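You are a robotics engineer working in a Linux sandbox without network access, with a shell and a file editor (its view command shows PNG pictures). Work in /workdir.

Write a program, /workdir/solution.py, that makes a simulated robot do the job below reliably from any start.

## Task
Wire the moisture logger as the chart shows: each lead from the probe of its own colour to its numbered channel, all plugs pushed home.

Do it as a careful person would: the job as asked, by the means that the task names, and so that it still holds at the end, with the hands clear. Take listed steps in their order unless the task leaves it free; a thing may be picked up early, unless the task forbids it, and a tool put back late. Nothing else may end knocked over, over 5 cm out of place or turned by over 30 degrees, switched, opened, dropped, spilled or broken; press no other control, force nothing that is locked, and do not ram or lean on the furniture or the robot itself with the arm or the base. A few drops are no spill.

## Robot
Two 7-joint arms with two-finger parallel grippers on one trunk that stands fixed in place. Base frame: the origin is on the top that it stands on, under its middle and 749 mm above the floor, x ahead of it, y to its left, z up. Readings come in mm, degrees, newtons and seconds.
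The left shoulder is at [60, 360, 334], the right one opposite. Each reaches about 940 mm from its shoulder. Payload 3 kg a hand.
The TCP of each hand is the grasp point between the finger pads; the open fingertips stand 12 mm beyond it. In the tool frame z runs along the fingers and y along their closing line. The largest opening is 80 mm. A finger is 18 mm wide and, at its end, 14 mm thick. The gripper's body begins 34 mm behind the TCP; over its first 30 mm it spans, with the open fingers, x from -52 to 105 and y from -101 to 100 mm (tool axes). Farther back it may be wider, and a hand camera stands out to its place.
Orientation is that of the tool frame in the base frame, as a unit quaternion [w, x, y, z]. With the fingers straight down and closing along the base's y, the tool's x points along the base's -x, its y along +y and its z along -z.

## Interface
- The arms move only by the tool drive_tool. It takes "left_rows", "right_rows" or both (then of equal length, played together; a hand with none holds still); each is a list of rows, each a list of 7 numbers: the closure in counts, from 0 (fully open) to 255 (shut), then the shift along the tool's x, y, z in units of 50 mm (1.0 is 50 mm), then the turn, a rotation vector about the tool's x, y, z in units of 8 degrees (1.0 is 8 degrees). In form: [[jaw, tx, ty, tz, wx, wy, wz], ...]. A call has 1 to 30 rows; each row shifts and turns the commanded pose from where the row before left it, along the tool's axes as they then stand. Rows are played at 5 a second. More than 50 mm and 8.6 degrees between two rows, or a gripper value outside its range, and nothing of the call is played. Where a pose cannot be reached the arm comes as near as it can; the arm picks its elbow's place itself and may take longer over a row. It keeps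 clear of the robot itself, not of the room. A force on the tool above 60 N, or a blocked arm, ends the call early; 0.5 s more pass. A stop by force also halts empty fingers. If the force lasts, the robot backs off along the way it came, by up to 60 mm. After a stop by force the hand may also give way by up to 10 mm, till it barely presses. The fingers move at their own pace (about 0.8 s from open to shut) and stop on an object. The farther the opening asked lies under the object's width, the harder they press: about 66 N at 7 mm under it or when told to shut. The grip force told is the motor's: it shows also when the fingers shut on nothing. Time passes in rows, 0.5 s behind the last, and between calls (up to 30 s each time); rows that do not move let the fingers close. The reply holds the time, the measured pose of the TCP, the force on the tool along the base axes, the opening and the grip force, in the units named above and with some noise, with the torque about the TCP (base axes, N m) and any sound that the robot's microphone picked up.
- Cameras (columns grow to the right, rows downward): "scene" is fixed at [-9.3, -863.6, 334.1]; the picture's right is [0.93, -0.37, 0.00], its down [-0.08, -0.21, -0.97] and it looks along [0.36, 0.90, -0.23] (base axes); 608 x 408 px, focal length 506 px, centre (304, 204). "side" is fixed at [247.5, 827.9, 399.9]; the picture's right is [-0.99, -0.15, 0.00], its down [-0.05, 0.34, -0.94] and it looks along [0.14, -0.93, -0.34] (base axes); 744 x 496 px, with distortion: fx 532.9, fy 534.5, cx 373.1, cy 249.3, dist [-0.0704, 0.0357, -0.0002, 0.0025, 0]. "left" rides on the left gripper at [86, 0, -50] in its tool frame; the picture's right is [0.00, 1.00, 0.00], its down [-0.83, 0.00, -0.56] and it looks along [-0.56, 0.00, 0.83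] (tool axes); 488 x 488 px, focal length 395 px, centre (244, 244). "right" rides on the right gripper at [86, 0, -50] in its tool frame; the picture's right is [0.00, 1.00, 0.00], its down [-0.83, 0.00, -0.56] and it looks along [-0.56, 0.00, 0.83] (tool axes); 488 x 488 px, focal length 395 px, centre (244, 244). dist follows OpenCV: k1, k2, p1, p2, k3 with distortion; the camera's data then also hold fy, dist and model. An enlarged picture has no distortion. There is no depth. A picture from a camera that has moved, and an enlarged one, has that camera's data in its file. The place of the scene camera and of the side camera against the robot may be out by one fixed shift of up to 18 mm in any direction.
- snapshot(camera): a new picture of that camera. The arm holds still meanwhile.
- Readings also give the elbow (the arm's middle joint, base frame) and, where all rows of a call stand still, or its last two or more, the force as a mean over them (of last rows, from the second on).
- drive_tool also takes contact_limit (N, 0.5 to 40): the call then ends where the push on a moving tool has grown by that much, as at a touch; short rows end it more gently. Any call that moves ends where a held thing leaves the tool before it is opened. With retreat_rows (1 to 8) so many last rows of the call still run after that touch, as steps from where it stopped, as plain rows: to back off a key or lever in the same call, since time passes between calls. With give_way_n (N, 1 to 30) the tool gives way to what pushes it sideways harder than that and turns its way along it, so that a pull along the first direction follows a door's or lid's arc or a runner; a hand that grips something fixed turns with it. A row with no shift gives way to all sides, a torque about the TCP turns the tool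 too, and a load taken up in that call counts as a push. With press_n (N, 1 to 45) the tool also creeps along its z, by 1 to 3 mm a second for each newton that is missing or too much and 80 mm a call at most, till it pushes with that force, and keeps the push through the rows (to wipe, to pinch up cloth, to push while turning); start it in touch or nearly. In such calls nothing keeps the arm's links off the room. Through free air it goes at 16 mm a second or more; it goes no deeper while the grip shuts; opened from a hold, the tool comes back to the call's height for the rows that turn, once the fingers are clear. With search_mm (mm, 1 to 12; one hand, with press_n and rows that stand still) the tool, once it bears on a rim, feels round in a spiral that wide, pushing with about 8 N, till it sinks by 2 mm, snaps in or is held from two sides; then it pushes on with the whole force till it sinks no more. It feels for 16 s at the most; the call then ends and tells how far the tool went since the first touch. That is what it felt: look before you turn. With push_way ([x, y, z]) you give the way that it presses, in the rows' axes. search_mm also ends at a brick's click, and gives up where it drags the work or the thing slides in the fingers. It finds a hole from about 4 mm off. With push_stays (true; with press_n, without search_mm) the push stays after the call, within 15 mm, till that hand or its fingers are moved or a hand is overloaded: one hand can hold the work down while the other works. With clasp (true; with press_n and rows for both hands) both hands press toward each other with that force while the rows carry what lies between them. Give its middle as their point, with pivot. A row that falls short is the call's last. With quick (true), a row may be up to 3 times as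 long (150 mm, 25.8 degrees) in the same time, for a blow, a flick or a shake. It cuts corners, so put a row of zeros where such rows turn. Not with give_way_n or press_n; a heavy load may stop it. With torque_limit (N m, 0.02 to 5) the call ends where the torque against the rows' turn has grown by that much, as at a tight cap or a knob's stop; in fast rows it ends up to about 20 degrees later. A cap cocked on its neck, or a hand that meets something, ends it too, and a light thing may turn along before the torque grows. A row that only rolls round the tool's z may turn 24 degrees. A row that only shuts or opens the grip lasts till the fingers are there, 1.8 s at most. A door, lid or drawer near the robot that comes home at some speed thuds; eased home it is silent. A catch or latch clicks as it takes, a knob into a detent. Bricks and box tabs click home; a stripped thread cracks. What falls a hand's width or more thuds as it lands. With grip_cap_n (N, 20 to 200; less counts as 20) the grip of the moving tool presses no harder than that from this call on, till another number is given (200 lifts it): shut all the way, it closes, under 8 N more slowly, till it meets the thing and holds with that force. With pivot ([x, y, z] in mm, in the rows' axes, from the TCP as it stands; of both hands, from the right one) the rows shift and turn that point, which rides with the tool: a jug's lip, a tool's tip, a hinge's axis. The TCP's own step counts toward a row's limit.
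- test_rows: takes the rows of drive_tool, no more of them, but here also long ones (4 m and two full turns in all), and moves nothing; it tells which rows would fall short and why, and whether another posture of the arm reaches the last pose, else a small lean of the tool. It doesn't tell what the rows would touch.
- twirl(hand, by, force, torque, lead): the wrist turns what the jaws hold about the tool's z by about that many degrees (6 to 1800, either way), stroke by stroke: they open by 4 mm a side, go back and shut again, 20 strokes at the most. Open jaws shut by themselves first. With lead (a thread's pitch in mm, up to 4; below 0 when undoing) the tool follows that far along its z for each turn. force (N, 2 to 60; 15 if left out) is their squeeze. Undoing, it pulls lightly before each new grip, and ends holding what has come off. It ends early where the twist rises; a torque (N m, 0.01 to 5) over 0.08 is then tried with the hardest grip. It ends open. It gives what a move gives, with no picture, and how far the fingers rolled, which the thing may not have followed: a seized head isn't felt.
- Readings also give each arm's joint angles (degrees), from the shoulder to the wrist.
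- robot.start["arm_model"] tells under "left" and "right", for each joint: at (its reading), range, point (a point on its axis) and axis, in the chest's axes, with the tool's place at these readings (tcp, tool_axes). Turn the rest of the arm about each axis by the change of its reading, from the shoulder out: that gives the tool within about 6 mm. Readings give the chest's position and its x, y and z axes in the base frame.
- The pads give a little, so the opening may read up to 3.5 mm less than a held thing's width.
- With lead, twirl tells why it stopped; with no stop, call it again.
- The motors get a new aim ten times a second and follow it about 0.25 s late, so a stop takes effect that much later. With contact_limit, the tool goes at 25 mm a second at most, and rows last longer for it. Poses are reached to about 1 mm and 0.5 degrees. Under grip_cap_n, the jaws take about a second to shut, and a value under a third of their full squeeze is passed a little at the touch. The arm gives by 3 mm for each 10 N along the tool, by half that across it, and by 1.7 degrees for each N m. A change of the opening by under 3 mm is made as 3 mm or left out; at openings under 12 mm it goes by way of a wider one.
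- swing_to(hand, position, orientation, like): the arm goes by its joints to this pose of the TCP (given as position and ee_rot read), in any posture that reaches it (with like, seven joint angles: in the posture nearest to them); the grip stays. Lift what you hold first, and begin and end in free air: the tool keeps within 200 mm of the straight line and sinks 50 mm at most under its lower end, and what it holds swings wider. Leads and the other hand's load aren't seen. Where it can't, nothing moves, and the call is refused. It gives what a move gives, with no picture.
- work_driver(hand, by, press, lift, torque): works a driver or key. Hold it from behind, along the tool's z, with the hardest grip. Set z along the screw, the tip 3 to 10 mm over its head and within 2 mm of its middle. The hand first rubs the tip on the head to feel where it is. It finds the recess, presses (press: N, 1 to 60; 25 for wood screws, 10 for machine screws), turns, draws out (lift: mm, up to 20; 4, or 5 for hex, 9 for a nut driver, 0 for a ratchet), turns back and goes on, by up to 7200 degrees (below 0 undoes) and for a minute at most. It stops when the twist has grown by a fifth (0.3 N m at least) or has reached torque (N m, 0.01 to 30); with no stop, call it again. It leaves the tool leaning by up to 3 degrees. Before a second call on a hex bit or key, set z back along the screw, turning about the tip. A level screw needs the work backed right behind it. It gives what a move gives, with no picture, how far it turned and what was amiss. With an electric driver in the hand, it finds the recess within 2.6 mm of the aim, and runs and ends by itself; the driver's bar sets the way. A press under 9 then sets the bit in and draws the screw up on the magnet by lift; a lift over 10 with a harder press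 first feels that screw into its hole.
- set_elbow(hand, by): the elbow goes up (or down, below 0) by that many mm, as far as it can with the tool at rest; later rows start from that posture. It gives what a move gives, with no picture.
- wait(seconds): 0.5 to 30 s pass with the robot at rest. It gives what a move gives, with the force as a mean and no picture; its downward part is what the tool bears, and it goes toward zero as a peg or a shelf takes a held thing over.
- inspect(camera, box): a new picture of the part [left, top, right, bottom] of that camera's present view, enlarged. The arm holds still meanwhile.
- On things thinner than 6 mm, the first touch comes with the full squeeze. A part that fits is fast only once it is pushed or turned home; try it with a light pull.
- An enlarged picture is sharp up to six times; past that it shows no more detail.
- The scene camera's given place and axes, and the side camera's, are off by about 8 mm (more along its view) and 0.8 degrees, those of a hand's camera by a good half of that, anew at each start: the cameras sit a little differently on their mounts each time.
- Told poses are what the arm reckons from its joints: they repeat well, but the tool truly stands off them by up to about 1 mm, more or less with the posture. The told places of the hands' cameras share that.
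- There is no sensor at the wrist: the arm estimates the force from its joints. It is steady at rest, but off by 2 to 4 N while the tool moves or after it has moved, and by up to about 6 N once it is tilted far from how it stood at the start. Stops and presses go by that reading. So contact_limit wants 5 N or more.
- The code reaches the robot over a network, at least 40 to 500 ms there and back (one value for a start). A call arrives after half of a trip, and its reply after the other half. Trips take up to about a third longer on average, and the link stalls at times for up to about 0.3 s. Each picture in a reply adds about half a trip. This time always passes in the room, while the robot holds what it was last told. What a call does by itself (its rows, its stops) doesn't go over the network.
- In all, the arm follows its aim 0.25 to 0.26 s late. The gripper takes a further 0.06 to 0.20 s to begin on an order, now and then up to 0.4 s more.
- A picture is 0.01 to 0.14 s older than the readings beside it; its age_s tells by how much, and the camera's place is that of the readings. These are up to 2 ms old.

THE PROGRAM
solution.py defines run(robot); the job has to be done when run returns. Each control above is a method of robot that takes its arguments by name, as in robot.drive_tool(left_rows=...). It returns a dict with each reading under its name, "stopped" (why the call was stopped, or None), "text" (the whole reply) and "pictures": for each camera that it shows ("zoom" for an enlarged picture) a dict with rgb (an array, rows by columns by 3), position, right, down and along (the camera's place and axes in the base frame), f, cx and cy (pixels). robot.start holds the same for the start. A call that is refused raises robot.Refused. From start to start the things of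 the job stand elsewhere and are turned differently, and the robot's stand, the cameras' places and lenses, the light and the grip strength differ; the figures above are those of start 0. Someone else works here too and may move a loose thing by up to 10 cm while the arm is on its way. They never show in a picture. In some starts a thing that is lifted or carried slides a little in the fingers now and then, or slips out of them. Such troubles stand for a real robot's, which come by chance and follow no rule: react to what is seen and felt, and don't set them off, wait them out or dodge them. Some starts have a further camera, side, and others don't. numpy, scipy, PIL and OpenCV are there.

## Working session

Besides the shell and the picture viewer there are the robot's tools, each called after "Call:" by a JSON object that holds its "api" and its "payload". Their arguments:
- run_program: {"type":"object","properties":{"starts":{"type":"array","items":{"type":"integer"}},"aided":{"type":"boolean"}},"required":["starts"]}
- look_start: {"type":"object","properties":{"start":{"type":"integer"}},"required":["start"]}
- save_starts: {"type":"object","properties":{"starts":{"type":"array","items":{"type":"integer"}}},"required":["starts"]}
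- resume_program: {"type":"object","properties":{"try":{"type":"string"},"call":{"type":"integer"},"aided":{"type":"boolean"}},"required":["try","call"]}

Start 0 reads:
t: 0.0
left_position: [495.0, 262.2, 306.8]
left_ee_rot: [0.0, 0.0, 1.0, 0.0]
left_ft_force: [0.0, 0.0, 0.0]
left_torque: [0.0, 0.0, 0.0]
left_grip_width: 80.0
left_grip_force: 0.0
left_joint angles: [6.9, -15.9, 5.6, 139.9, 1.8, 55.9, 11.2]
left_elbow: [51.9, 352.8, 659.9]
right_position: [648.6, -143.8, 281.2]
right_ee_rot: [0.0, 0.0, 1.0, 0.0]
right_ft_force: [0.0, 0.0, 0.0]
right_torque: [0.0, 0.0, 0.0]
right_grip_width: 80.0
right_grip_force: 0.2
right_joint angles: [16.5, 16.2, 4.0, 104.7, -1.3, 59.2, 21.1]
right_elbow: [219.1, -306.9, 615.2]
chest position: [0.2, -0.2, 334.1]
chest axes: [[1.0, 0.0, 0.0], [0.0, 1.0, 0.0], [0.0, 0.0, 1.0]]
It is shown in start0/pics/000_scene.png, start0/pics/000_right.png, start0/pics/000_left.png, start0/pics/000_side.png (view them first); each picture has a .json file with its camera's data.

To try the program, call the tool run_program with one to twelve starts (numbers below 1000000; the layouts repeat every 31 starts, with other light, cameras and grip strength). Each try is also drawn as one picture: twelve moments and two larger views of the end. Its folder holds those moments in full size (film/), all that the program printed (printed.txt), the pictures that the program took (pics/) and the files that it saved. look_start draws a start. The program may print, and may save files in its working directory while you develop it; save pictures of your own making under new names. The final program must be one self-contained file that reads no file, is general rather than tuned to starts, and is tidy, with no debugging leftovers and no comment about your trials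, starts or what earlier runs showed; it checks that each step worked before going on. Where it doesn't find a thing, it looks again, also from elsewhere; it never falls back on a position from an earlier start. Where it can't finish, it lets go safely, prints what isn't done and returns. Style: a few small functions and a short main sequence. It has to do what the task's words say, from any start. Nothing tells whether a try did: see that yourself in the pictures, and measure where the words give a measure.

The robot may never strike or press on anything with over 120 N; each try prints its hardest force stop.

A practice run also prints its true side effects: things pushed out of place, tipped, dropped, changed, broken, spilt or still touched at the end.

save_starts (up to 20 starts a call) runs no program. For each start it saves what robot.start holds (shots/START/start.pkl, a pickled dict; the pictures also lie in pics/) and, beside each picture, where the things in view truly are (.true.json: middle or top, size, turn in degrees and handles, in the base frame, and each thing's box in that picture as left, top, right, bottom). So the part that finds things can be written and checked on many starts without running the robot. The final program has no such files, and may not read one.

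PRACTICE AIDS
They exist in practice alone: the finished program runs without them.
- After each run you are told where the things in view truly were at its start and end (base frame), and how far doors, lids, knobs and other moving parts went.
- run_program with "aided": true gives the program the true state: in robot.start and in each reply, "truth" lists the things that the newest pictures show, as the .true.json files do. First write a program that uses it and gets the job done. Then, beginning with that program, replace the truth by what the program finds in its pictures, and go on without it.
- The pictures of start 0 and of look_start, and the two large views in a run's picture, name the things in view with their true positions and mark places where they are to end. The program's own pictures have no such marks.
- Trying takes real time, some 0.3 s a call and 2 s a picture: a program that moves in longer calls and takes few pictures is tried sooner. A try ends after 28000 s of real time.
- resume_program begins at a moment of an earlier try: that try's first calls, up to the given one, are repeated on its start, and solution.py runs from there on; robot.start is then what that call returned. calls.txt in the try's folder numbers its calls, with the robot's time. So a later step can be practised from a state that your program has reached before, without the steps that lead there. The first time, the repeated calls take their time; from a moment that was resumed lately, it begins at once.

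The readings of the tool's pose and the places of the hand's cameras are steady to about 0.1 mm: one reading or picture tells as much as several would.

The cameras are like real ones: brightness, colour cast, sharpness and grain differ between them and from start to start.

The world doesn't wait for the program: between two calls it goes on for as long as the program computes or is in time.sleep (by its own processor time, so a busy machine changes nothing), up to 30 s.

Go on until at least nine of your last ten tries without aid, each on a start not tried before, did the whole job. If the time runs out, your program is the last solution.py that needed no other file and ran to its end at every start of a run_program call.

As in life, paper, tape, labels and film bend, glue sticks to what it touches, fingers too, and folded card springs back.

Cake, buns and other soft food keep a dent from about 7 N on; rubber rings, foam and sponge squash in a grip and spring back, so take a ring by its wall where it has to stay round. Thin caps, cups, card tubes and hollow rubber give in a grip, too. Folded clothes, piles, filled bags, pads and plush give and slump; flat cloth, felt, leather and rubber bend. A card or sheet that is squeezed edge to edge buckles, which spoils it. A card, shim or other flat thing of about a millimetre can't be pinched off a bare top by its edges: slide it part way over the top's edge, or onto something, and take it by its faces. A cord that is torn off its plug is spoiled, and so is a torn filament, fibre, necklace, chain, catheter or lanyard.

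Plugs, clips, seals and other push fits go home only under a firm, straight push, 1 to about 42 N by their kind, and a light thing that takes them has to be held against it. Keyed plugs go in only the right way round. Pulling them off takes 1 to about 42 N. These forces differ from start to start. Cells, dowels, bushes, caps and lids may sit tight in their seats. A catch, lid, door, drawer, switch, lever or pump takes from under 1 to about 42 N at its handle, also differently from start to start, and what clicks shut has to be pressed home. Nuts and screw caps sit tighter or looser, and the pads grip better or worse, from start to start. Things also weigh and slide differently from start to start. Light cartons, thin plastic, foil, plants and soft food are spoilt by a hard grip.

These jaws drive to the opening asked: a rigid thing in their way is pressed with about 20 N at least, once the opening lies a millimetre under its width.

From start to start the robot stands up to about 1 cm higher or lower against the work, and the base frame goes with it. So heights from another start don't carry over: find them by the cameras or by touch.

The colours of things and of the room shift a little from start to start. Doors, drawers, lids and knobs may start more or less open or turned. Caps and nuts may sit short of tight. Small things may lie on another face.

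```bash
cd /workdir; ls -laR . | head -50; cat start0/pics/*.json; nproc; python3 -c "import cv2, scipy, numpy; print(cv2.__version__, scipy.__version__, numpy.__version__)"
```

```text
.:
total 16
drwxr-xr-x  4 agent agent 4096 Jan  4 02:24 .
drwxr-xr-x 22 root  root  4096 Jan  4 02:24 ..
drwxr-xr-x  2 agent agent 4096 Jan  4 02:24 pics
drwxr-xr-x  3 agent agent 4096 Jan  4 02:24 start0

./pics:
total 8
drwxr-xr-x 2 agent agent 4096 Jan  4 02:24 .
drwxr-xr-x 4 agent agent 4096 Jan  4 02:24 ..

./start0:
total 12
drwxr-xr-x 3 agent agent 4096 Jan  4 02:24 .
drwxr-xr-x 4 agent agent 4096 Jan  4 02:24 ..
drwxr-xr-x 2 agent agent 4096 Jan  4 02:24 pics

./start0/pics:
total 1504
drwxr-xr-x 2 agent agent   4096 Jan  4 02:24 .
drwxr-xr-x 3 agent agent   4096 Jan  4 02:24 ..
-rw-r--r-- 1 agent agent    194 Jan  1  1970 000_left.json
-rw-r--r-- 1 agent agent 324332 Jan  1  1970 000_left.png
-rw-r--r-- 1 agent agent    195 Jan  1  1970 000_right.json
-rw-r--r-- 1 agent agent 303121 Jan  1  1970 000_right.png
-rw-r--r-- 1 agent agent    193 Jan  1  1970 000_scene.json
-rw-r--r-- 1 agent agent 377828 Jan  1  1970 000_scene.png
-rw-r--r-- 1 agent agent    275 Jan  1  1970 000_side.json
-rw-r--r-- 1 agent agent 499091 Jan  1  1970 000_side.png
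{"position": [408.2, 262.5, 357.3], "right": [-0.0004, 1.0, -0.0005], "down": [0.8265, 0.0006, 0.5628], "along": [0.5628, -0.0003, -0.8265], "f": 395.1, "cx": 244.0, "cy": 244.0, "age_s": 0.037}{"position": [563.2, -144.7, 333.1], "right": [-0.0002, 1.0, -0.0012], "down": [0.8268, 0.0008, 0.5625], "along": [0.5625, -0.0009, -0.8268], "f": 395.1, "cx": 244.0, "cy": 244.0, "age_s": 0.044}{"position": [-9.3, -863.6, 334.1], "right": [0.928, -0.3725, 0.0], "down": [-0.084, -0.2092, -0.9743], "along": [0.3629, 0.9041, -0.2254], "f": 505.6, "cx": 304.0, "cy": 204.0, "age_s": 0.071}{"position": [247.5, 827.9, 399.9], "right": [-0.9893, -0.1458, 0.0], "down": [-0.0495, 0.3359, -0.9406], "along": [0.1371, -0.9305, -0.3395], "f": 532.9, "cx": 373.1, "cy": 249.3, "fy": 534.5, "dist": [-0.0704, 0.0357, -0.0002, 0.0025, 0], "model": "radial", "age_s": 0.121}2
4.12.0 1.16.1 2.3.5
```

View /workdir/start0/pics/000_scene.png

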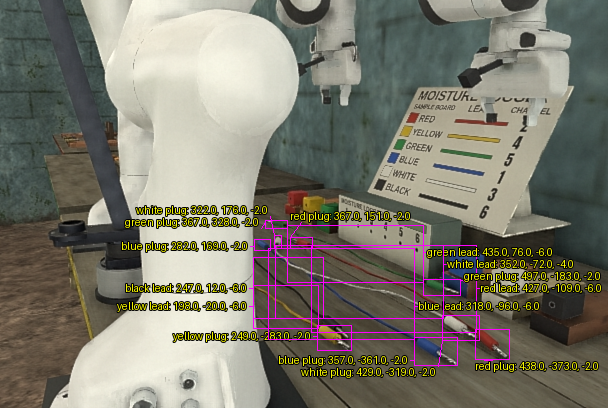

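View /workdir/start0/pics/000_right.png

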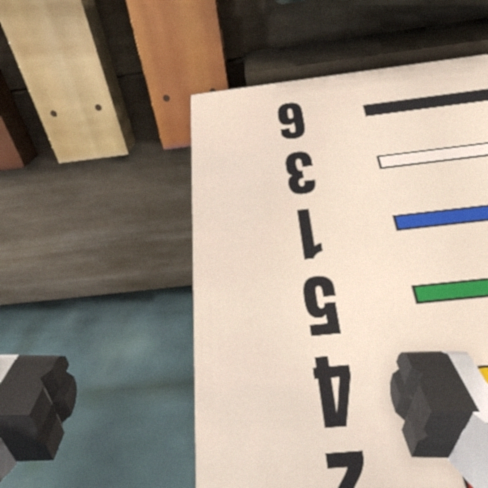

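View /workdir/start0/pics/000_left.png

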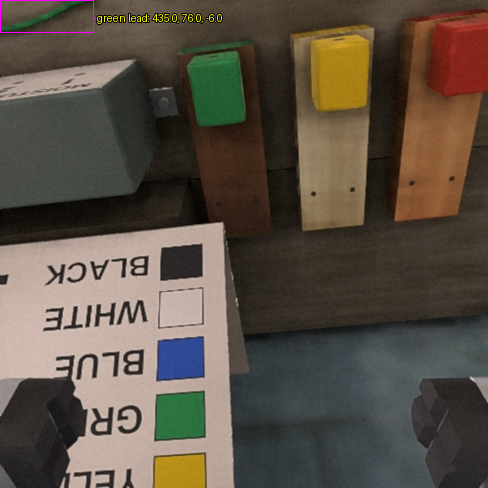

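View /workdir/start0/pics/000_side.png

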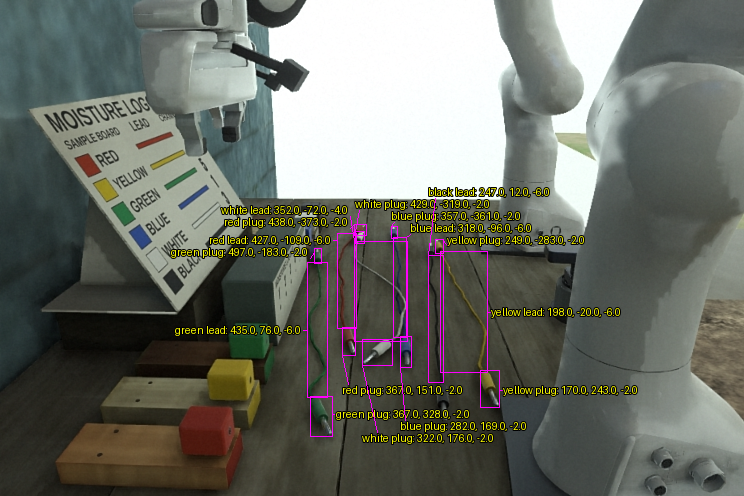

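Call:
{"api": "save_starts", "payload": {"starts": [0,1,2,3,4,5,6,7,8,9,10,11,12,13,14,15,16,17,18,19]}}

```text
shots/0: start.pkl, pics/000_scene.true.json, pics/000_right.true.json, pics/000_left.true.json, pics/000_side.true.json
shots/1: start.pkl, pics/000_scene.true.json, pics/000_right.true.json, pics/000_left.true.json, pics/000_side.true.json
shots/2: start.pkl, pics/000_scene.true.json, pics/000_right.true.json, pics/000_left.true.json, pics/000_side.true.json
shots/3: start.pkl, pics/000_scene.true.json, pics/000_right.true.json, pics/000_left.true.json, pics/000_side.true.json
shots/4: start.pkl, pics/000_scene.true.json, pics/000_right.true.json, pics/000_left.true.json, pics/000_side.true.json
shots/5: start.pkl, pics/000_scene.true.json, pics/000_right.true.json, pics/000_left.true.json, pics/000_side.true.json
shots/6: start.pkl, pics/000_scene.true.json, pics/000_right.true.json, pics/000_left.true.json, pics/000_side.true.json
shots/7: start.pkl, pics/000_scene.true.json, pics/000_right.true.json, pics/000_left.true.json, pics/000_side.true.json
shots/8: start.pkl, pics/000_scene.true.json, pics/000_right.true.json, pics/000_left.true.json, pics/000_side.true.json
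shots/9: start.pkl, pics/000_scene.true.json, pics/000_right.true.json, pics/000_left.true.json, pics/000_side.true.json
shots/10: start.pkl, pics/000_scene.true.json, pics/000_right.true.json, pics/000_left.true.json, pics/000_side.true.json
shots/11: start.pkl, pics/000_scene.true.json, pics/000_right.true.json, pics/000_left.true.json, pics/000_side.true.json
shots/12: start.pkl, pics/000_scene.true.json, pics/000_right.true.json, pics/000_left.true.json, pics/000_side.true.json
shots/13: start.pkl, pics/000_scene.true.json, pics/000_right.true.json, pics/000_left.true.json, pics/000_side.true.json
shots/14: start.pkl, pics/000_scene.true.json, pics/000_right.true.json, pics/000_left.true.json, pics/000_side.true.json
shots/15: start.pkl, pics/000_scene.true.json, pics/000_right.true.json, pics/000_left.true.json, pics/000_side.true.json
shots/16: start.pkl, pics/000_scene.true.json, pics/000_right.true.json, pics/000_left.true.json, pics/000_side.true.json
shots/17: start.pkl, pics/000_scene.true.json, pics/000_right.true.json, pics/000_left.true.json, pics/000_side.true.json
shots/18: start.pkl, pics/000_scene.true.json, pics/000_right.true.json, pics/000_left.true.json, pics/000_side.true.json
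shots/19: start.pkl, pics/000_scene.true.json, pics/000_right.true.json, pics/000_left.true.json, pics/000_side.true.json
```

```bash
cd /workdir; ls shots/0 shots/0/pics; for c in scene side left right; do echo $c; cat shots/0/pics/000_$c.true.json; echo; done; python3 -c "
import pickle
d=pickle.load(open('shots/0/start.pkl','rb'))
for k,v in d.items():
    if k!='pictures': print(k,repr(v))
for k,v in d['pictures'].items(): print(k,{a:(b if a!='rgb' else b.shape) for a,b in v.items()})
"
```

```text
shots/0:
pics
start.pkl

shots/0/pics:
000_left.json
000_left.png
000_left.true.json
000_right.json
000_right.png
000_right.true.json
000_scene.json
000_scene.png
000_scene.true.json
000_side.json
000_side.png
000_side.true.json
scene
{"time_s": 0.0, "things": [{"name": "red lead", "centre": [427.0, -109.0, -6.0], "corners": [[444.0, -339.0, -2.0], [378.0, 118.0, -2.0], [378.0, 118.0, -2.0], [444.0, -339.0, -2.0]], "top_z": -2.0, "box": [311, 245, 476, 332]}, {"name": "red plug", "centre": [367.0, 151.0, -2.0], "size": [14.0, 14.0, 74.0], "yaw": -161.0, "tilt": 90, "foot_top_z": [-10.0, 6.0], "box": [290, 237, 312, 248]}, {"name": "red plug", "centre": [438.0, -373.0, -2.0], "size": [14.0, 14.0, 74.0], "yaw": -9.0, "tilt": 90, "foot_top_z": [-10.0, 6.0], "box": [475, 329, 509, 359]}, {"name": "yellow lead", "centre": [198.0, -20.0, -6.0], "corners": [[243.0, -248.0, -2.0], [176.0, 209.0, -2.0], [176.0, 209.0, -2.0], [243.0, -248.0, -2.0]], "top_z": -2.0, "box": [253, 285, 318, 328]}, {"name": "yellow plug", "centre": [170.0, 243.0, -2.0], "size": [14.0, 14.0, 74.0], "yaw": -171.0, "tilt": 90, "foot_top_z": [-10.0, 6.0]}, {"name": "yellow plug", "centre": [249.0, -283.0, -2.0], "size": [14.0, 14.0, 74.0], "yaw": 11.0, "tilt": 90, "foot_top_z": [-10.0, 6.0], "box": [317, 325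, 351, 350]}, {"name": "green lead", "centre": [435.0, 76.0, -6.0], "corners": [[487.0, -149.0, -2.0], [385.0, 298.0, -2.0], [385.0, 298.0, -2.0], [487.0, -149.0, -2.0]], "top_z": -2.0, "box": [287, 225, 423, 282]}, {"name": "green plug", "centre": [367.0, 328.0, -2.0], "size": [14.0, 14.0, 74.0], "yaw": -151.0, "tilt": 90, "foot_top_z": [-11.0, 7.0], "box": [265, 220, 287, 228]}, {"name": "green plug", "centre": [497.0, -183.0, -2.0], "size": [14.0, 14.0, 74.0], "yaw": 17.0, "tilt": 90, "foot_top_z": [-10.0, 6.0], "box": [423, 279, 460, 295]}, {"name": "blue lead", "centre": [318.0, -96.0, -6.0], "corners": [[352.0, -327.0, -2.0], [286.0, 135.0, -2.0], [286.0, 135.0, -2.0], [352.0, -327.0, -2.0]], "top_z": -2.0, "box": [268, 248, 414, 339]}, {"name": "blue plug", "centre": [282.0, 169.0, -2.0], "size": [14.0, 14.0, 74.0], "yaw": -172.0, "tilt": 90, "foot_top_z": [-10.0, 6.0], "box": [254, 239, 270, 250]}, {"name": "blue plug", "centre": [357.0, -361.0, -2.0], "size": [14.0, 14.0, 74.0], "yaw": 8.0, "tilt": 90, "foot_top_z": [-10.0, 6.0], "box": [414, 337, 457, 365]}, {"name": "white lead", "centre": [352.0, -72.0, -4.0], "corners": [[429.0, -284.0, -2.0], [308.0, 144.0, -2.0], [306.0, 140.0, -3.0], [429.0, -284.0, -2.0]], "top_z": -1.0, "box": [275, 245, 443, 318]}, {"name": "white plug", "centre": [322.0, 176.0, -2.0], "size": [14.0, 14.0, 74.0], "yaw": -24.0, "tilt": 90, "foot_top_z": [-11.0, 8.0], "box": [274, 235, 281, 248]}, {"name": "white plug", "centre": [429.0, -319.0, -2.0], "size": [14.0, 14.0, 74.0], "yaw": -179.0, "tilt": 90, "foot_top_z": [-11.0, 8.0], "box": [442, 315, 479, 340]}, {"name": "black lead", "centre": [247.0, 12.0, -6.0], "corners": [[230.0, 244.0, -2.0], [230.0, 244.0, -2.0], [262.0, -221.0, -2.0], [262.0, -221.0, -2.0]], "top_z": -2.0, "box":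 [253, 257, 323, 318]}]}
side
{"time_s": 0.0, "things": [{"name": "red lead", "centre": [427.0, -109.0, -6.0], "corners": [[444.0, -339.0, -2.0], [378.0, 118.0, -2.0], [378.0, 118.0, -2.0], [444.0, -339.0, -2.0]], "top_z": -2.0, "box": [337, 233, 356, 328]}, {"name": "red plug", "centre": [367.0, 151.0, -2.0], "size": [14.0, 14.0, 74.0], "yaw": -161.0, "tilt": 90, "foot_top_z": [-10.0, 6.0], "box": [342, 327, 355, 355]}, {"name": "red plug", "centre": [438.0, -373.0, -2.0], "size": [14.0, 14.0, 74.0], "yaw": -9.0, "tilt": 90, "foot_top_z": [-10.0, 6.0], "box": [354, 224, 366, 235]}, {"name": "yellow lead", "centre": [198.0, -20.0, -6.0], "corners": [[243.0, -248.0, -2.0], [176.0, 209.0, -2.0], [176.0, 209.0, -2.0], [243.0, -248.0, -2.0]], "top_z": -2.0, "box": [440, 251, 487, 372]}, {"name": "yellow plug", "centre": [170.0, 243.0, -2.0], "size": [14.0, 14.0, 74.0], "yaw": -171.0, "tilt": 90, "foot_top_z": [-10.0, 6.0], "box": [480, 370, 499, 407]}, {"name": "yellow plug", "centre": [249.0, -283.0, -2.0], "size": [14.0, 14.0, 74.0], "yaw": 11.0, "tilt": 90, "foot_top_z": [-10.0, 6.0], "box": [435, 239, 443, 253]}, {"name": "green lead", "centre": [435.0, 76.0, -6.0], "corners": [[487.0, -149.0, -2.0], [385.0, 298.0, -2.0], [385.0, 298.0, -2.0], [487.0, -149.0, -2.0]], "top_z": -2.0, "box": [307, 262, 327, 397]}, {"name": "green plug", "centre": [367.0, 328.0, -2.0], "size": [14.0, 14.0, 74.0], "yaw": -151.0, "tilt": 90, "foot_top_z": [-11.0, 7.0], "box": [310, 396, 332, 436]}, {"name": "green plug", "centre": [497.0, -183.0, -2.0], "size": [14.0, 14.0, 74.0], "yaw": 17.0, "tilt": 90, "foot_top_z": [-10.0, 6.0], "box": [314, 248, 321, 263]}, {"name": "blue lead", "centre": [318.0, -96.0, -6.0], "corners": [[352.0, -327.0, -2.0], [286.0, 135.0, -2.0], [286.0, 135.0, -2.0],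 [352.0, -327.0, -2.0]], "top_z": -2.0, "box": [393, 237, 406, 337]}, {"name": "blue plug", "centre": [282.0, 169.0, -2.0], "size": [14.0, 14.0, 74.0], "yaw": -172.0, "tilt": 90, "foot_top_z": [-10.0, 6.0], "box": [400, 336, 411, 367]}, {"name": "blue plug", "centre": [357.0, -361.0, -2.0], "size": [14.0, 14.0, 74.0], "yaw": 8.0, "tilt": 90, "foot_top_z": [-10.0, 6.0], "box": [391, 226, 397, 238]}, {"name": "white lead", "centre": [352.0, -72.0, -4.0], "corners": [[429.0, -284.0, -2.0], [308.0, 144.0, -2.0], [306.0, 140.0, -3.0], [429.0, -284.0, -2.0]], "top_z": -1.0, "box": [354, 241, 407, 341]}, {"name": "white plug", "centre": [322.0, 176.0, -2.0], "size": [14.0, 14.0, 74.0], "yaw": -24.0, "tilt": 90, "foot_top_z": [-11.0, 8.0], "box": [362, 339, 392, 365]}, {"name": "white plug", "centre": [429.0, -319.0, -2.0], "size": [14.0, 14.0, 74.0], "yaw": -179.0, "tilt": 90, "foot_top_z": [-11.0, 8.0], "box": [355, 231, 364, 243]}, {"name": "black lead", "centre": [247.0, 12.0, -6.0], "corners": [[230.0, 244.0, -2.0], [230.0, 244.0, -2.0], [262.0, -221.0, -2.0], [262.0, -221.0, -2.0]], "top_z": -2.0, "box": [428, 255, 443, 382]}]}
left
{"time_s": 0.0, "things": [{"name": "red lead", "centre": [427.0, -109.0, -6.0], "corners": [[444.0, -339.0, -2.0], [378.0, 118.0, -2.0], [378.0, 118.0, -2.0], [444.0, -339.0, -2.0]], "top_z": -2.0}, {"name": "red plug", "centre": [367.0, 151.0, -2.0], "size": [14.0, 14.0, 74.0], "yaw": -161.0, "tilt": 90, "foot_top_z": [-10.0, 6.0]}, {"name": "red plug", "centre": [438.0, -373.0, -2.0], "size": [14.0, 14.0, 74.0], "yaw": -9.0, "tilt": 90, "foot_top_z": [-10.0, 6.0]}, {"name": "yellow lead", "centre": [198.0, -20.0, -6.0], "corners": [[243.0, -248.0, -2.0], [176.0, 209.0, -2.0], [176.0, 209.0, -2.0], [243.0, -248.0, -2.0]], "top_z": -2.0}, {"name":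 "yellow plug", "centre": [170.0, 243.0, -2.0], "size": [14.0, 14.0, 74.0], "yaw": -171.0, "tilt": 90, "foot_top_z": [-10.0, 6.0]}, {"name": "yellow plug", "centre": [249.0, -283.0, -2.0], "size": [14.0, 14.0, 74.0], "yaw": 11.0, "tilt": 90, "foot_top_z": [-10.0, 6.0]}, {"name": "green lead", "centre": [435.0, 76.0, -6.0], "corners": [[487.0, -149.0, -2.0], [385.0, 298.0, -2.0], [385.0, 298.0, -2.0], [487.0, -149.0, -2.0]], "top_z": -2.0, "box": [0, 0, 93, 32]}, {"name": "green plug", "centre": [367.0, 328.0, -2.0], "size": [14.0, 14.0, 74.0], "yaw": -151.0, "tilt": 90, "foot_top_z": [-11.0, 7.0]}, {"name": "green plug", "centre": [497.0, -183.0, -2.0], "size": [14.0, 14.0, 74.0], "yaw": 17.0, "tilt": 90, "foot_top_z": [-10.0, 6.0]}, {"name": "blue lead", "centre": [318.0, -96.0, -6.0], "corners": [[352.0, -327.0, -2.0], [286.0, 135.0, -2.0], [286.0, 135.0, -2.0], [352.0, -327.0, -2.0]], "top_z": -2.0}, {"name": "blue plug", "centre": [282.0, 169.0, -2.0], "size": [14.0, 14.0, 74.0], "yaw": -172.0, "tilt": 90, "foot_top_z": [-10.0, 6.0]}, {"name": "blue plug", "centre": [357.0, -361.0, -2.0], "size": [14.0, 14.0, 74.0], "yaw": 8.0, "tilt": 90, "foot_top_z": [-10.0, 6.0]}, {"name": "white lead", "centre": [352.0, -72.0, -4.0], "corners": [[429.0, -284.0, -2.0], [308.0, 144.0, -2.0], [306.0, 140.0, -3.0], [429.0, -284.0, -2.0]], "top_z": -1.0}, {"name": "white plug", "centre": [322.0, 176.0, -2.0], "size": [14.0, 14.0, 74.0], "yaw": -24.0, "tilt": 90, "foot_top_z": [-11.0, 8.0]}, {"name": "white plug", "centre": [429.0, -319.0, -2.0], "size": [14.0, 14.0, 74.0], "yaw": -179.0, "tilt": 90, "foot_top_z": [-11.0, 8.0]}, {"name": "black lead", "centre": [247.0, 12.0, -6.0], "corners": [[230.0, 244.0, -2.0], [230.0, 244.0, -2.0], [262.0, -221.0, -2.0], [262.0, -221.0, -2.0]], "top_z":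 -2.0}]}
right
{"time_s": 0.0, "things": [{"name": "red lead", "centre": [427.0, -109.0, -6.0], "corners": [[444.0, -339.0, -2.0], [378.0, 118.0, -2.0], [378.0, 118.0, -2.0], [444.0, -339.0, -2.0]], "top_z": -2.0}, {"name": "red plug", "centre": [367.0, 151.0, -2.0], "size": [14.0, 14.0, 74.0], "yaw": -161.0, "tilt": 90, "foot_top_z": [-10.0, 6.0]}, {"name": "red plug", "centre": [438.0, -373.0, -2.0], "size": [14.0, 14.0, 74.0], "yaw": -9.0, "tilt": 90, "foot_top_z": [-10.0, 6.0]}, {"name": "yellow lead", "centre": [198.0, -20.0, -6.0], "corners": [[243.0, -248.0, -2.0], [176.0, 209.0, -2.0], [176.0, 209.0, -2.0], [243.0, -248.0, -2.0]], "top_z": -2.0}, {"name": "yellow plug", "centre": [170.0, 243.0, -2.0], "size": [14.0, 14.0, 74.0], "yaw": -171.0, "tilt": 90, "foot_top_z": [-10.0, 6.0]}, {"name": "yellow plug", "centre": [249.0, -283.0, -2.0], "size": [14.0, 14.0, 74.0], "yaw": 11.0, "tilt": 90, "foot_top_z": [-10.0, 6.0]}, {"name": "green lead", "centre": [435.0, 76.0, -6.0], "corners": [[487.0, -149.0, -2.0], [385.0, 298.0, -2.0], [385.0, 298.0, -2.0], [487.0, -149.0, -2.0]], "top_z": -2.0}, {"name": "green plug", "centre": [367.0, 328.0, -2.0], "size": [14.0, 14.0, 74.0], "yaw": -151.0, "tilt": 90, "foot_top_z": [-11.0, 7.0]}, {"name": "green plug", "centre": [497.0, -183.0, -2.0], "size": [14.0, 14.0, 74.0], "yaw": 17.0, "tilt": 90, "foot_top_z": [-10.0, 6.0]}, {"name": "blue lead", "centre": [318.0, -96.0, -6.0], "corners": [[352.0, -327.0, -2.0], [286.0, 135.0, -2.0], [286.0, 135.0, -2.0], [352.0, -327.0, -2.0]], "top_z": -2.0}, {"name": "blue plug", "centre": [282.0, 169.0, -2.0], "size": [14.0, 14.0, 74.0], "yaw": -172.0, "tilt": 90, "foot_top_z": [-10.0, 6.0]}, {"name": "blue plug", "centre": [357.0, -361.0, -2.0], "size": [14.0, 14.0, 74.0], "yaw": 8.0, "tilt":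 90, "foot_top_z": [-10.0, 6.0]}, {"name": "white lead", "centre": [352.0, -72.0, -4.0], "corners": [[429.0, -284.0, -2.0], [308.0, 144.0, -2.0], [306.0, 140.0, -3.0], [429.0, -284.0, -2.0]], "top_z": -1.0}, {"name": "white plug", "centre": [322.0, 176.0, -2.0], "size": [14.0, 14.0, 74.0], "yaw": -24.0, "tilt": 90, "foot_top_z": [-11.0, 8.0]}, {"name": "white plug", "centre": [429.0, -319.0, -2.0], "size": [14.0, 14.0, 74.0], "yaw": -179.0, "tilt": 90, "foot_top_z": [-11.0, 8.0]}, {"name": "black lead", "centre": [247.0, 12.0, -6.0], "corners": [[230.0, 244.0, -2.0], [230.0, 244.0, -2.0], [262.0, -221.0, -2.0], [262.0, -221.0, -2.0]], "top_z": -2.0}]}
stopped None
text 't: 0.0\nleft_position: [495.0, 262.2, 306.8]\nleft_ee_rot: [0.0, 0.0, 1.0, 0.0]\nleft_ft_force: [0.0, 0.0, 0.0]\nleft_torque: [0.0, 0.0, 0.0]\nleft_grip_width: 80.0\nleft_grip_force: 0.0\nleft_joint angles: [6.9, -15.9, 5.6, 139.9, 1.8, 55.9, 11.2]\nleft_elbow: [51.9, 352.8, 659.9]\nright_position: [648.6, -143.8, 281.2]\nright_ee_rot: [0.0, 0.0, 1.0, 0.0]\nright_ft_force: [0.0, 0.0, 0.0]\nright_torque: [0.0, 0.0, 0.0]\nright_grip_width: 80.0\nright_grip_force: 0.2\nright_joint angles: [16.5, 16.2, 4.0, 104.7, -1.3, 59.2, 21.1]\nright_elbow: [219.1, -306.9, 615.2]\nchest position: [0.2, -0.2, 334.1]\nchest axes: [[1.0, 0.0, 0.0], [0.0, 1.0, 0.0], [0.0, 0.0, 1.0]]'
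t 0.0
left_position [495.0, 262.2, 306.8]
left_ee_rot [0.0, 0.0, 1.0, 0.0]
left_ft_force [0.0, 0.0, 0.0]
left_torque [0.0, 0.0, 0.0]
left_grip_width 80.0
left_grip_force 0.0
left_joint angles [6.9, -15.9, 5.6, 139.9, 1.8, 55.9, 11.2]
left_elbow [51.9, 352.8, 659.9]
right_position [648.6, -143.8, 281.2]
right_ee_rot [0.0, 0.0, 1.0, 0.0]
right_ft_force [0.0, 0.0, 0.0]
right_torque [0.0, 0.0, 0.0]
right_grip_width 80.0
right_grip_force 0.2
right_joint angles [16.5, 16.2, 4.0, 104.7, -1.3, 59.2, 21.1]
right_elbow [219.1, -306.9, 615.2]
chest position [0.2, -0.2, 334.1]
chest axes [[1.0, 0.0, 0.0], [0.0, 1.0, 0.0], [0.0, 0.0, 1.0]]
arm_model {'left': {'at': [6.86, -15.88, 5.64, 139.88, 1.83, 55.94, 11.24], 'range': [[-164.0, 164.0], [-99.0, 99.0], [-164.0, 164.0], [6.0, 174.0], [-164.0, 164.0], [-33.0, 179.0], [-209.0, 119.0]], 'point': [[60.0, 360.0, 0.0], [60.0, 360.0, 0.0], [-25.9, 370.3, 304.0], [51.6, 352.9, 326.4], [408.4, 279.2, 179.7], [408.4, 279.2, 179.7], [494.7, 262.1, 72.7]], 'axis': [[0.0, 0.0, -1.0], [0.1195, 0.9928, 0.0], [0.2717, -0.0327, -0.9618], [0.2127, 0.9767, 0.0269], [-0.8126, 0.1616, 0.56], [0.1953, 0.9807, 0.0005], [-0.0002, -0.0005, 1.0]], 'slides': [False, False, False, False, False, False, False], 'tcp': [494.7, 262.1, -27.3], 'tool_axes': [[-1.0, 0.0004, -0.0002], [0.0004, 1.0, 0.0005], [0.0002, 0.0005, -1.0]]}, 'right': {'at': [16.48, 16.19, 4.04, 104.7, -1.32, 59.17, 21.05], 'range': [[-164.0, 164.0], [-99.0, 99.0], [-164.0, 164.0], [6.0, 174.0], [-164.0, 164.0], [-33.0, 179.0], [-209.0, 119.0]], 'point': [[60.0, -360.0, 0.0], [60.0, -360.0, 0.0], [144.5, -335.0, 303.5], [218.6, -307.0, 280.5], [566.5, -175.3, 154.4], [566.5, -175.3, 154.4], [648.6, -143.8, 47.4]], 'axis': [[0.0, 0.0, 1.0], [-0.2836, 0.9589, 0.0], [0.2674, 0.0791, 0.9603], [-0.3478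, 0.9374, 0.0196], [0.8013, 0.3081, -0.5128], [-0.3589, 0.9334, -0.0002], [-0.0003, -0.0003, -1.0]], 'slides': [False, False, False, False, False, False, False], 'tcp': [648.6, -143.8, -52.6], 'tool_axes': [[-1.0, 0.0003, 0.0003], [0.0003, 1.0, -0.0003], [-0.0003, -0.0003, -1.0]]}}
scene {'position': array([  -9.3, -863.6,  334.1]), 'right': array([ 0.928 , -0.3725,  0.    ]), 'down': array([-0.084 , -0.2092, -0.9743]), 'along': array([ 0.3629,  0.9041, -0.2254]), 'f': 505.6, 'cx': 304.0, 'cy': 204.0, 'age_s': 0.071, 'rgb': (408, 608, 3)}
right {'position': array([ 563.2, -144.7,  333.1]), 'right': array([-2.0e-04,  1.0e+00, -1.2e-03]), 'down': array([8.268e-01, 8.000e-04, 5.625e-01]), 'along': array([ 0.5625, -0.0009, -0.8268]), 'f': 395.1, 'cx': 244.0, 'cy': 244.0, 'age_s': 0.044, 'rgb': (488, 488, 3)}
left {'position': array([408.2, 262.5, 357.3]), 'right': array([-4.e-04,  1.e+00, -5.e-04]), 'down': array([8.265e-01, 6.000e-04, 5.628e-01]), 'along': array([ 5.628e-01, -3.000e-04, -8.265e-01]), 'f': 395.1, 'cx': 244.0, 'cy': 244.0, 'age_s': 0.037, 'rgb': (488, 488, 3)}
side {'position': array([247.5, 827.9, 399.9]), 'right': array([-0.9893, -0.1458,  0.    ]), 'down': array([-0.0495,  0.3359, -0.9406]), 'along': array([ 0.1371, -0.9305, -0.3395]), 'f': 532.9, 'cx': 373.1, 'cy': 249.3, 'fy': 534.5, 'dist': array([-0.0704,  0.0357, -0.0002,  0.0025,  0.    ]), 'model': 'radial', 'age_s': 0.121, 'rgb': (496, 744, 3)}
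```

```bash
cd /workdir; mkdir -p dev v; cat > dev/mont.py <<'E'
import cv2, numpy as np, sys
def montage(ims, cols, path, scale=1.0, labels=None):
    ims=[cv2.resize(i,None,fx=scale,fy=scale,interpolation=cv2.INTER_AREA if scale<1 else cv2.INTER_CUBIC) for i in ims]
    h=max(i.shape[0] for i in ims); w=max(i.shape[1] for i in ims)
    rows=(len(ims)+cols-1)//cols
    out=np.zeros((rows*h,cols*w,3),np.uint8)
    for k,i in enumerate(ims):
        if i.ndim==2: i=cv2.cvtColor(i,cv2.COLOR_GRAY2BGR)
        i=i.copy()
        if labels: cv2.putText(i,str(labels[k]),(4,16),0,0.55,(0,255,255),2)
        out[k//cols*h:k//cols*h+i.shape[0],k%cols*w:k%cols*w+i.shape[1]]=i
    cv2.imwrite(path,out)
if __name__=='__main__':
    out,cols,scale=sys.argv[1],int(sys.argv[2]),float(sys.argv[3])
    fs=sys.argv[4:]
    montage([cv2.imread(f) for f in fs],cols,out,scale,[f.replace('/pics/',':').replace('.png','')[-22:] for f in fs])
E
python3 dev/mont.py v/a.png 3 0.9 shots/{0,1,2,3,4,5,6,7,8}/pics/000_scene.png
python3 dev/mont.py v/b.png 3 0.8 shots/{0,1,2,3,4,5,6,7,8}/pics/000_side.png
python3 -c "
import pickle,json
for s in range(20):
    d=pickle.load(open(f'shots/{s}/start.pkl','rb'))
    print(s,d['left_position'],d['right_position'],d['pictures']['scene']['position'],d['pictures'].get('side',{}).get('position'), d['pictures']['left']['f'], d['pictures']['left']['rgb'].shape, d['pictures']['left']['position']-d['left_position'], d['pictures']['left']['along'])
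"

```

```text
0 [495.0, 262.2, 306.8] [648.6, -143.8, 281.2] [  -9.3 -863.6  334.1] [247.5 827.9 399.9] 395.1 (488, 488, 3) [-86.8   0.3  50.5] [ 5.628e-01 -3.000e-04 -8.265e-01]
1 [424.9, 520.0, 359.8] [571.9, 5.9, 298.0] [ 491.6 1110.9  338.6] [ 627.1 1736.2  824.9] 395.1 (488, 488, 3) [-86.1   0.5  50.7] [ 0.5611 -0.0013 -0.8277]
2 [521.6, 107.9, 335.7] [524.6, -265.4, 340.3] [ 180.1 -796.1  785.2] [ -295.2 -1201.9   473.5] 395.1 (488, 488, 3) [-86.3   0.3  50.8] [ 0.5607  0.0014 -0.828 ]
3 [632.8, 173.9, 330.3] [433.7, -322.8, 369.9] [-195.   328.2  800.6] [ 162.9 -968.4  476.4] 395.1 (488, 488, 3) [-86.3   0.1  50.4] [ 0.5612  0.0014 -0.8276]
4 [516.9, 203.9, 333.7] [533.7, -184.8, 379.3] [ 268.1 -669.3  832.4] [-378.2 1969.2  768.2] 395.1 (488, 488, 3) [-86.5   0.   50.6] [ 0.5626  0.0012 -0.8268]
5 [454.3, 327.4, 312.8] [564.0, -156.1, 308.3] [  317.1 -1083.7   879.2] [-41.2 826.4 336.1] 395.1 (488, 488, 3) [-86.7   0.2  50.5] [ 5.639e-01 -2.000e-04 -8.258e-01]
6 [570.2, 251.6, 340.9] [504.0, -170.6, 327.6] [ 146.4 -794.7  703.4] [182.4 855.3 394.3] 395.1 (488, 488, 3) [-86.3   0.4  50.7] [ 5.611e-01  1.000e-04 -8.277e-01]
7 [543.4, 134.9, 313.6] [605.3, -323.7, 333.5] [ 185.2 -765.6  809. ] [ -325.6 -1157.8   483.4] 395.1 (488, 488, 3) [-86.6   0.6  50.2] [ 5.635e-01 -8.000e-04 -8.262e-01]
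8 [468.9, 369.3, 369.1] [608.0, -186.9, 309.5] [ 403.3 -614.7  866.3] [ 176.6 -885.5  332.4] 395.1 (488, 488, 3) [-86.3   0.1  50.4] [ 5.621e-01  8.000e-04 -8.272e-01]
9 [547.0, 271.1, 325.0] [470.8, -204.8, 376.7] [175.9 714.  663.3] [ -302.6 -1164.7   481.2] 395.1 (488, 488, 3) [-86.4   0.3  50.5] [ 0.5634  0.0014 -0.8261]
10 [500.5, 448.3, 309.2] [484.9, -10.2, 378.4] [ 323.8 1412.4  633.5] [-858.4 -242.1  634.2] 395.1 (488, 488, 3) [-86.6   0.3  50.4] [ 5.622e-01  7.000e-04 -8.270e-01]
11 [649.9, 108.4, 317.1] [484.1, -321.5, 299.9] [ 130.8 -879.3  621.1] [227.8 737.7 376.8] 395.1 (488, 488, 3) [-86.4   0.2  50.4] [ 0.5613  0.0015 -0.8276]
12 [562.2, 343.8, 355.5] [570.0, -181.7, 305.1] [ 303.9 -672.5  894.7] [ 214.5 -961.1  383.1] 395.1 (488, 488, 3) [-86.5   0.3  50.5] [ 0.5624 -0.     -0.8269]
13 [538.2, 296.8, 364.2] [649.2, -220.8, 355.2] [116.9 699.9 653.5] [ 434.4 -952.5  391.4] 395.1 (488, 488, 3) [-86.2   0.2  50.5] [ 5.612e-01 -7.000e-04 -8.277e-01]
14 [511.1, 230.9, 297.1] [668.5, -181.0, 332.8] [ 461.  -758.5  771.6] [  -33.1 -1174.1   659.6] 395.1 (488, 488, 3) [-86.3   0.5  50.6] [ 0.5629 -0.0022 -0.8265]
15 [636.5, 128.4, 376.0] [481.5, -315.5, 339.9] [-151.5  356.1  773.2] [  33.9 -952.3  364.9] 395.1 (488, 488, 3) [-86.5   0.2  50.4] [ 5.625e-01 -1.000e-04 -8.268e-01]
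16 [456.3, 299.2, 310.9] [502.4, -167.7, 372.3] [ 276.3 -556.9  892.3] [ 136.3 -885.2  322.7] 395.1 (488, 488, 3) [-86.5   0.3  50.5] [ 5.634e-01  4.000e-04 -8.262e-01]
17 [504.1, 226.2, 375.9] [574.9, -293.0, 304.5] [  39.7 -935.2  339.8] [ 177.4 1178.1  394.9] 395.1 (488, 488, 3) [-86.6   0.1  50.6] [ 0.5617  0.001  -0.8274]
18 [488.1, 433.1, 379.8] [543.0, -117.1, 308.3] [ 481.9 -640.   822.8] [130.1 906.9 407.1] 395.1 (488, 488, 3) [-86.6   0.2  50.4] [ 5.618e-01  8.000e-04 -8.272e-01]
19 [644.6, 78.9, 285.3] [417.9, -360.1, 327.2] [-192.7 -987.   369. ] [411.1 739.1 369.8] 395.1 (488, 488, 3) [-85.    0.   48.7] [ 0.5638  0.0015 -0.8258]
```

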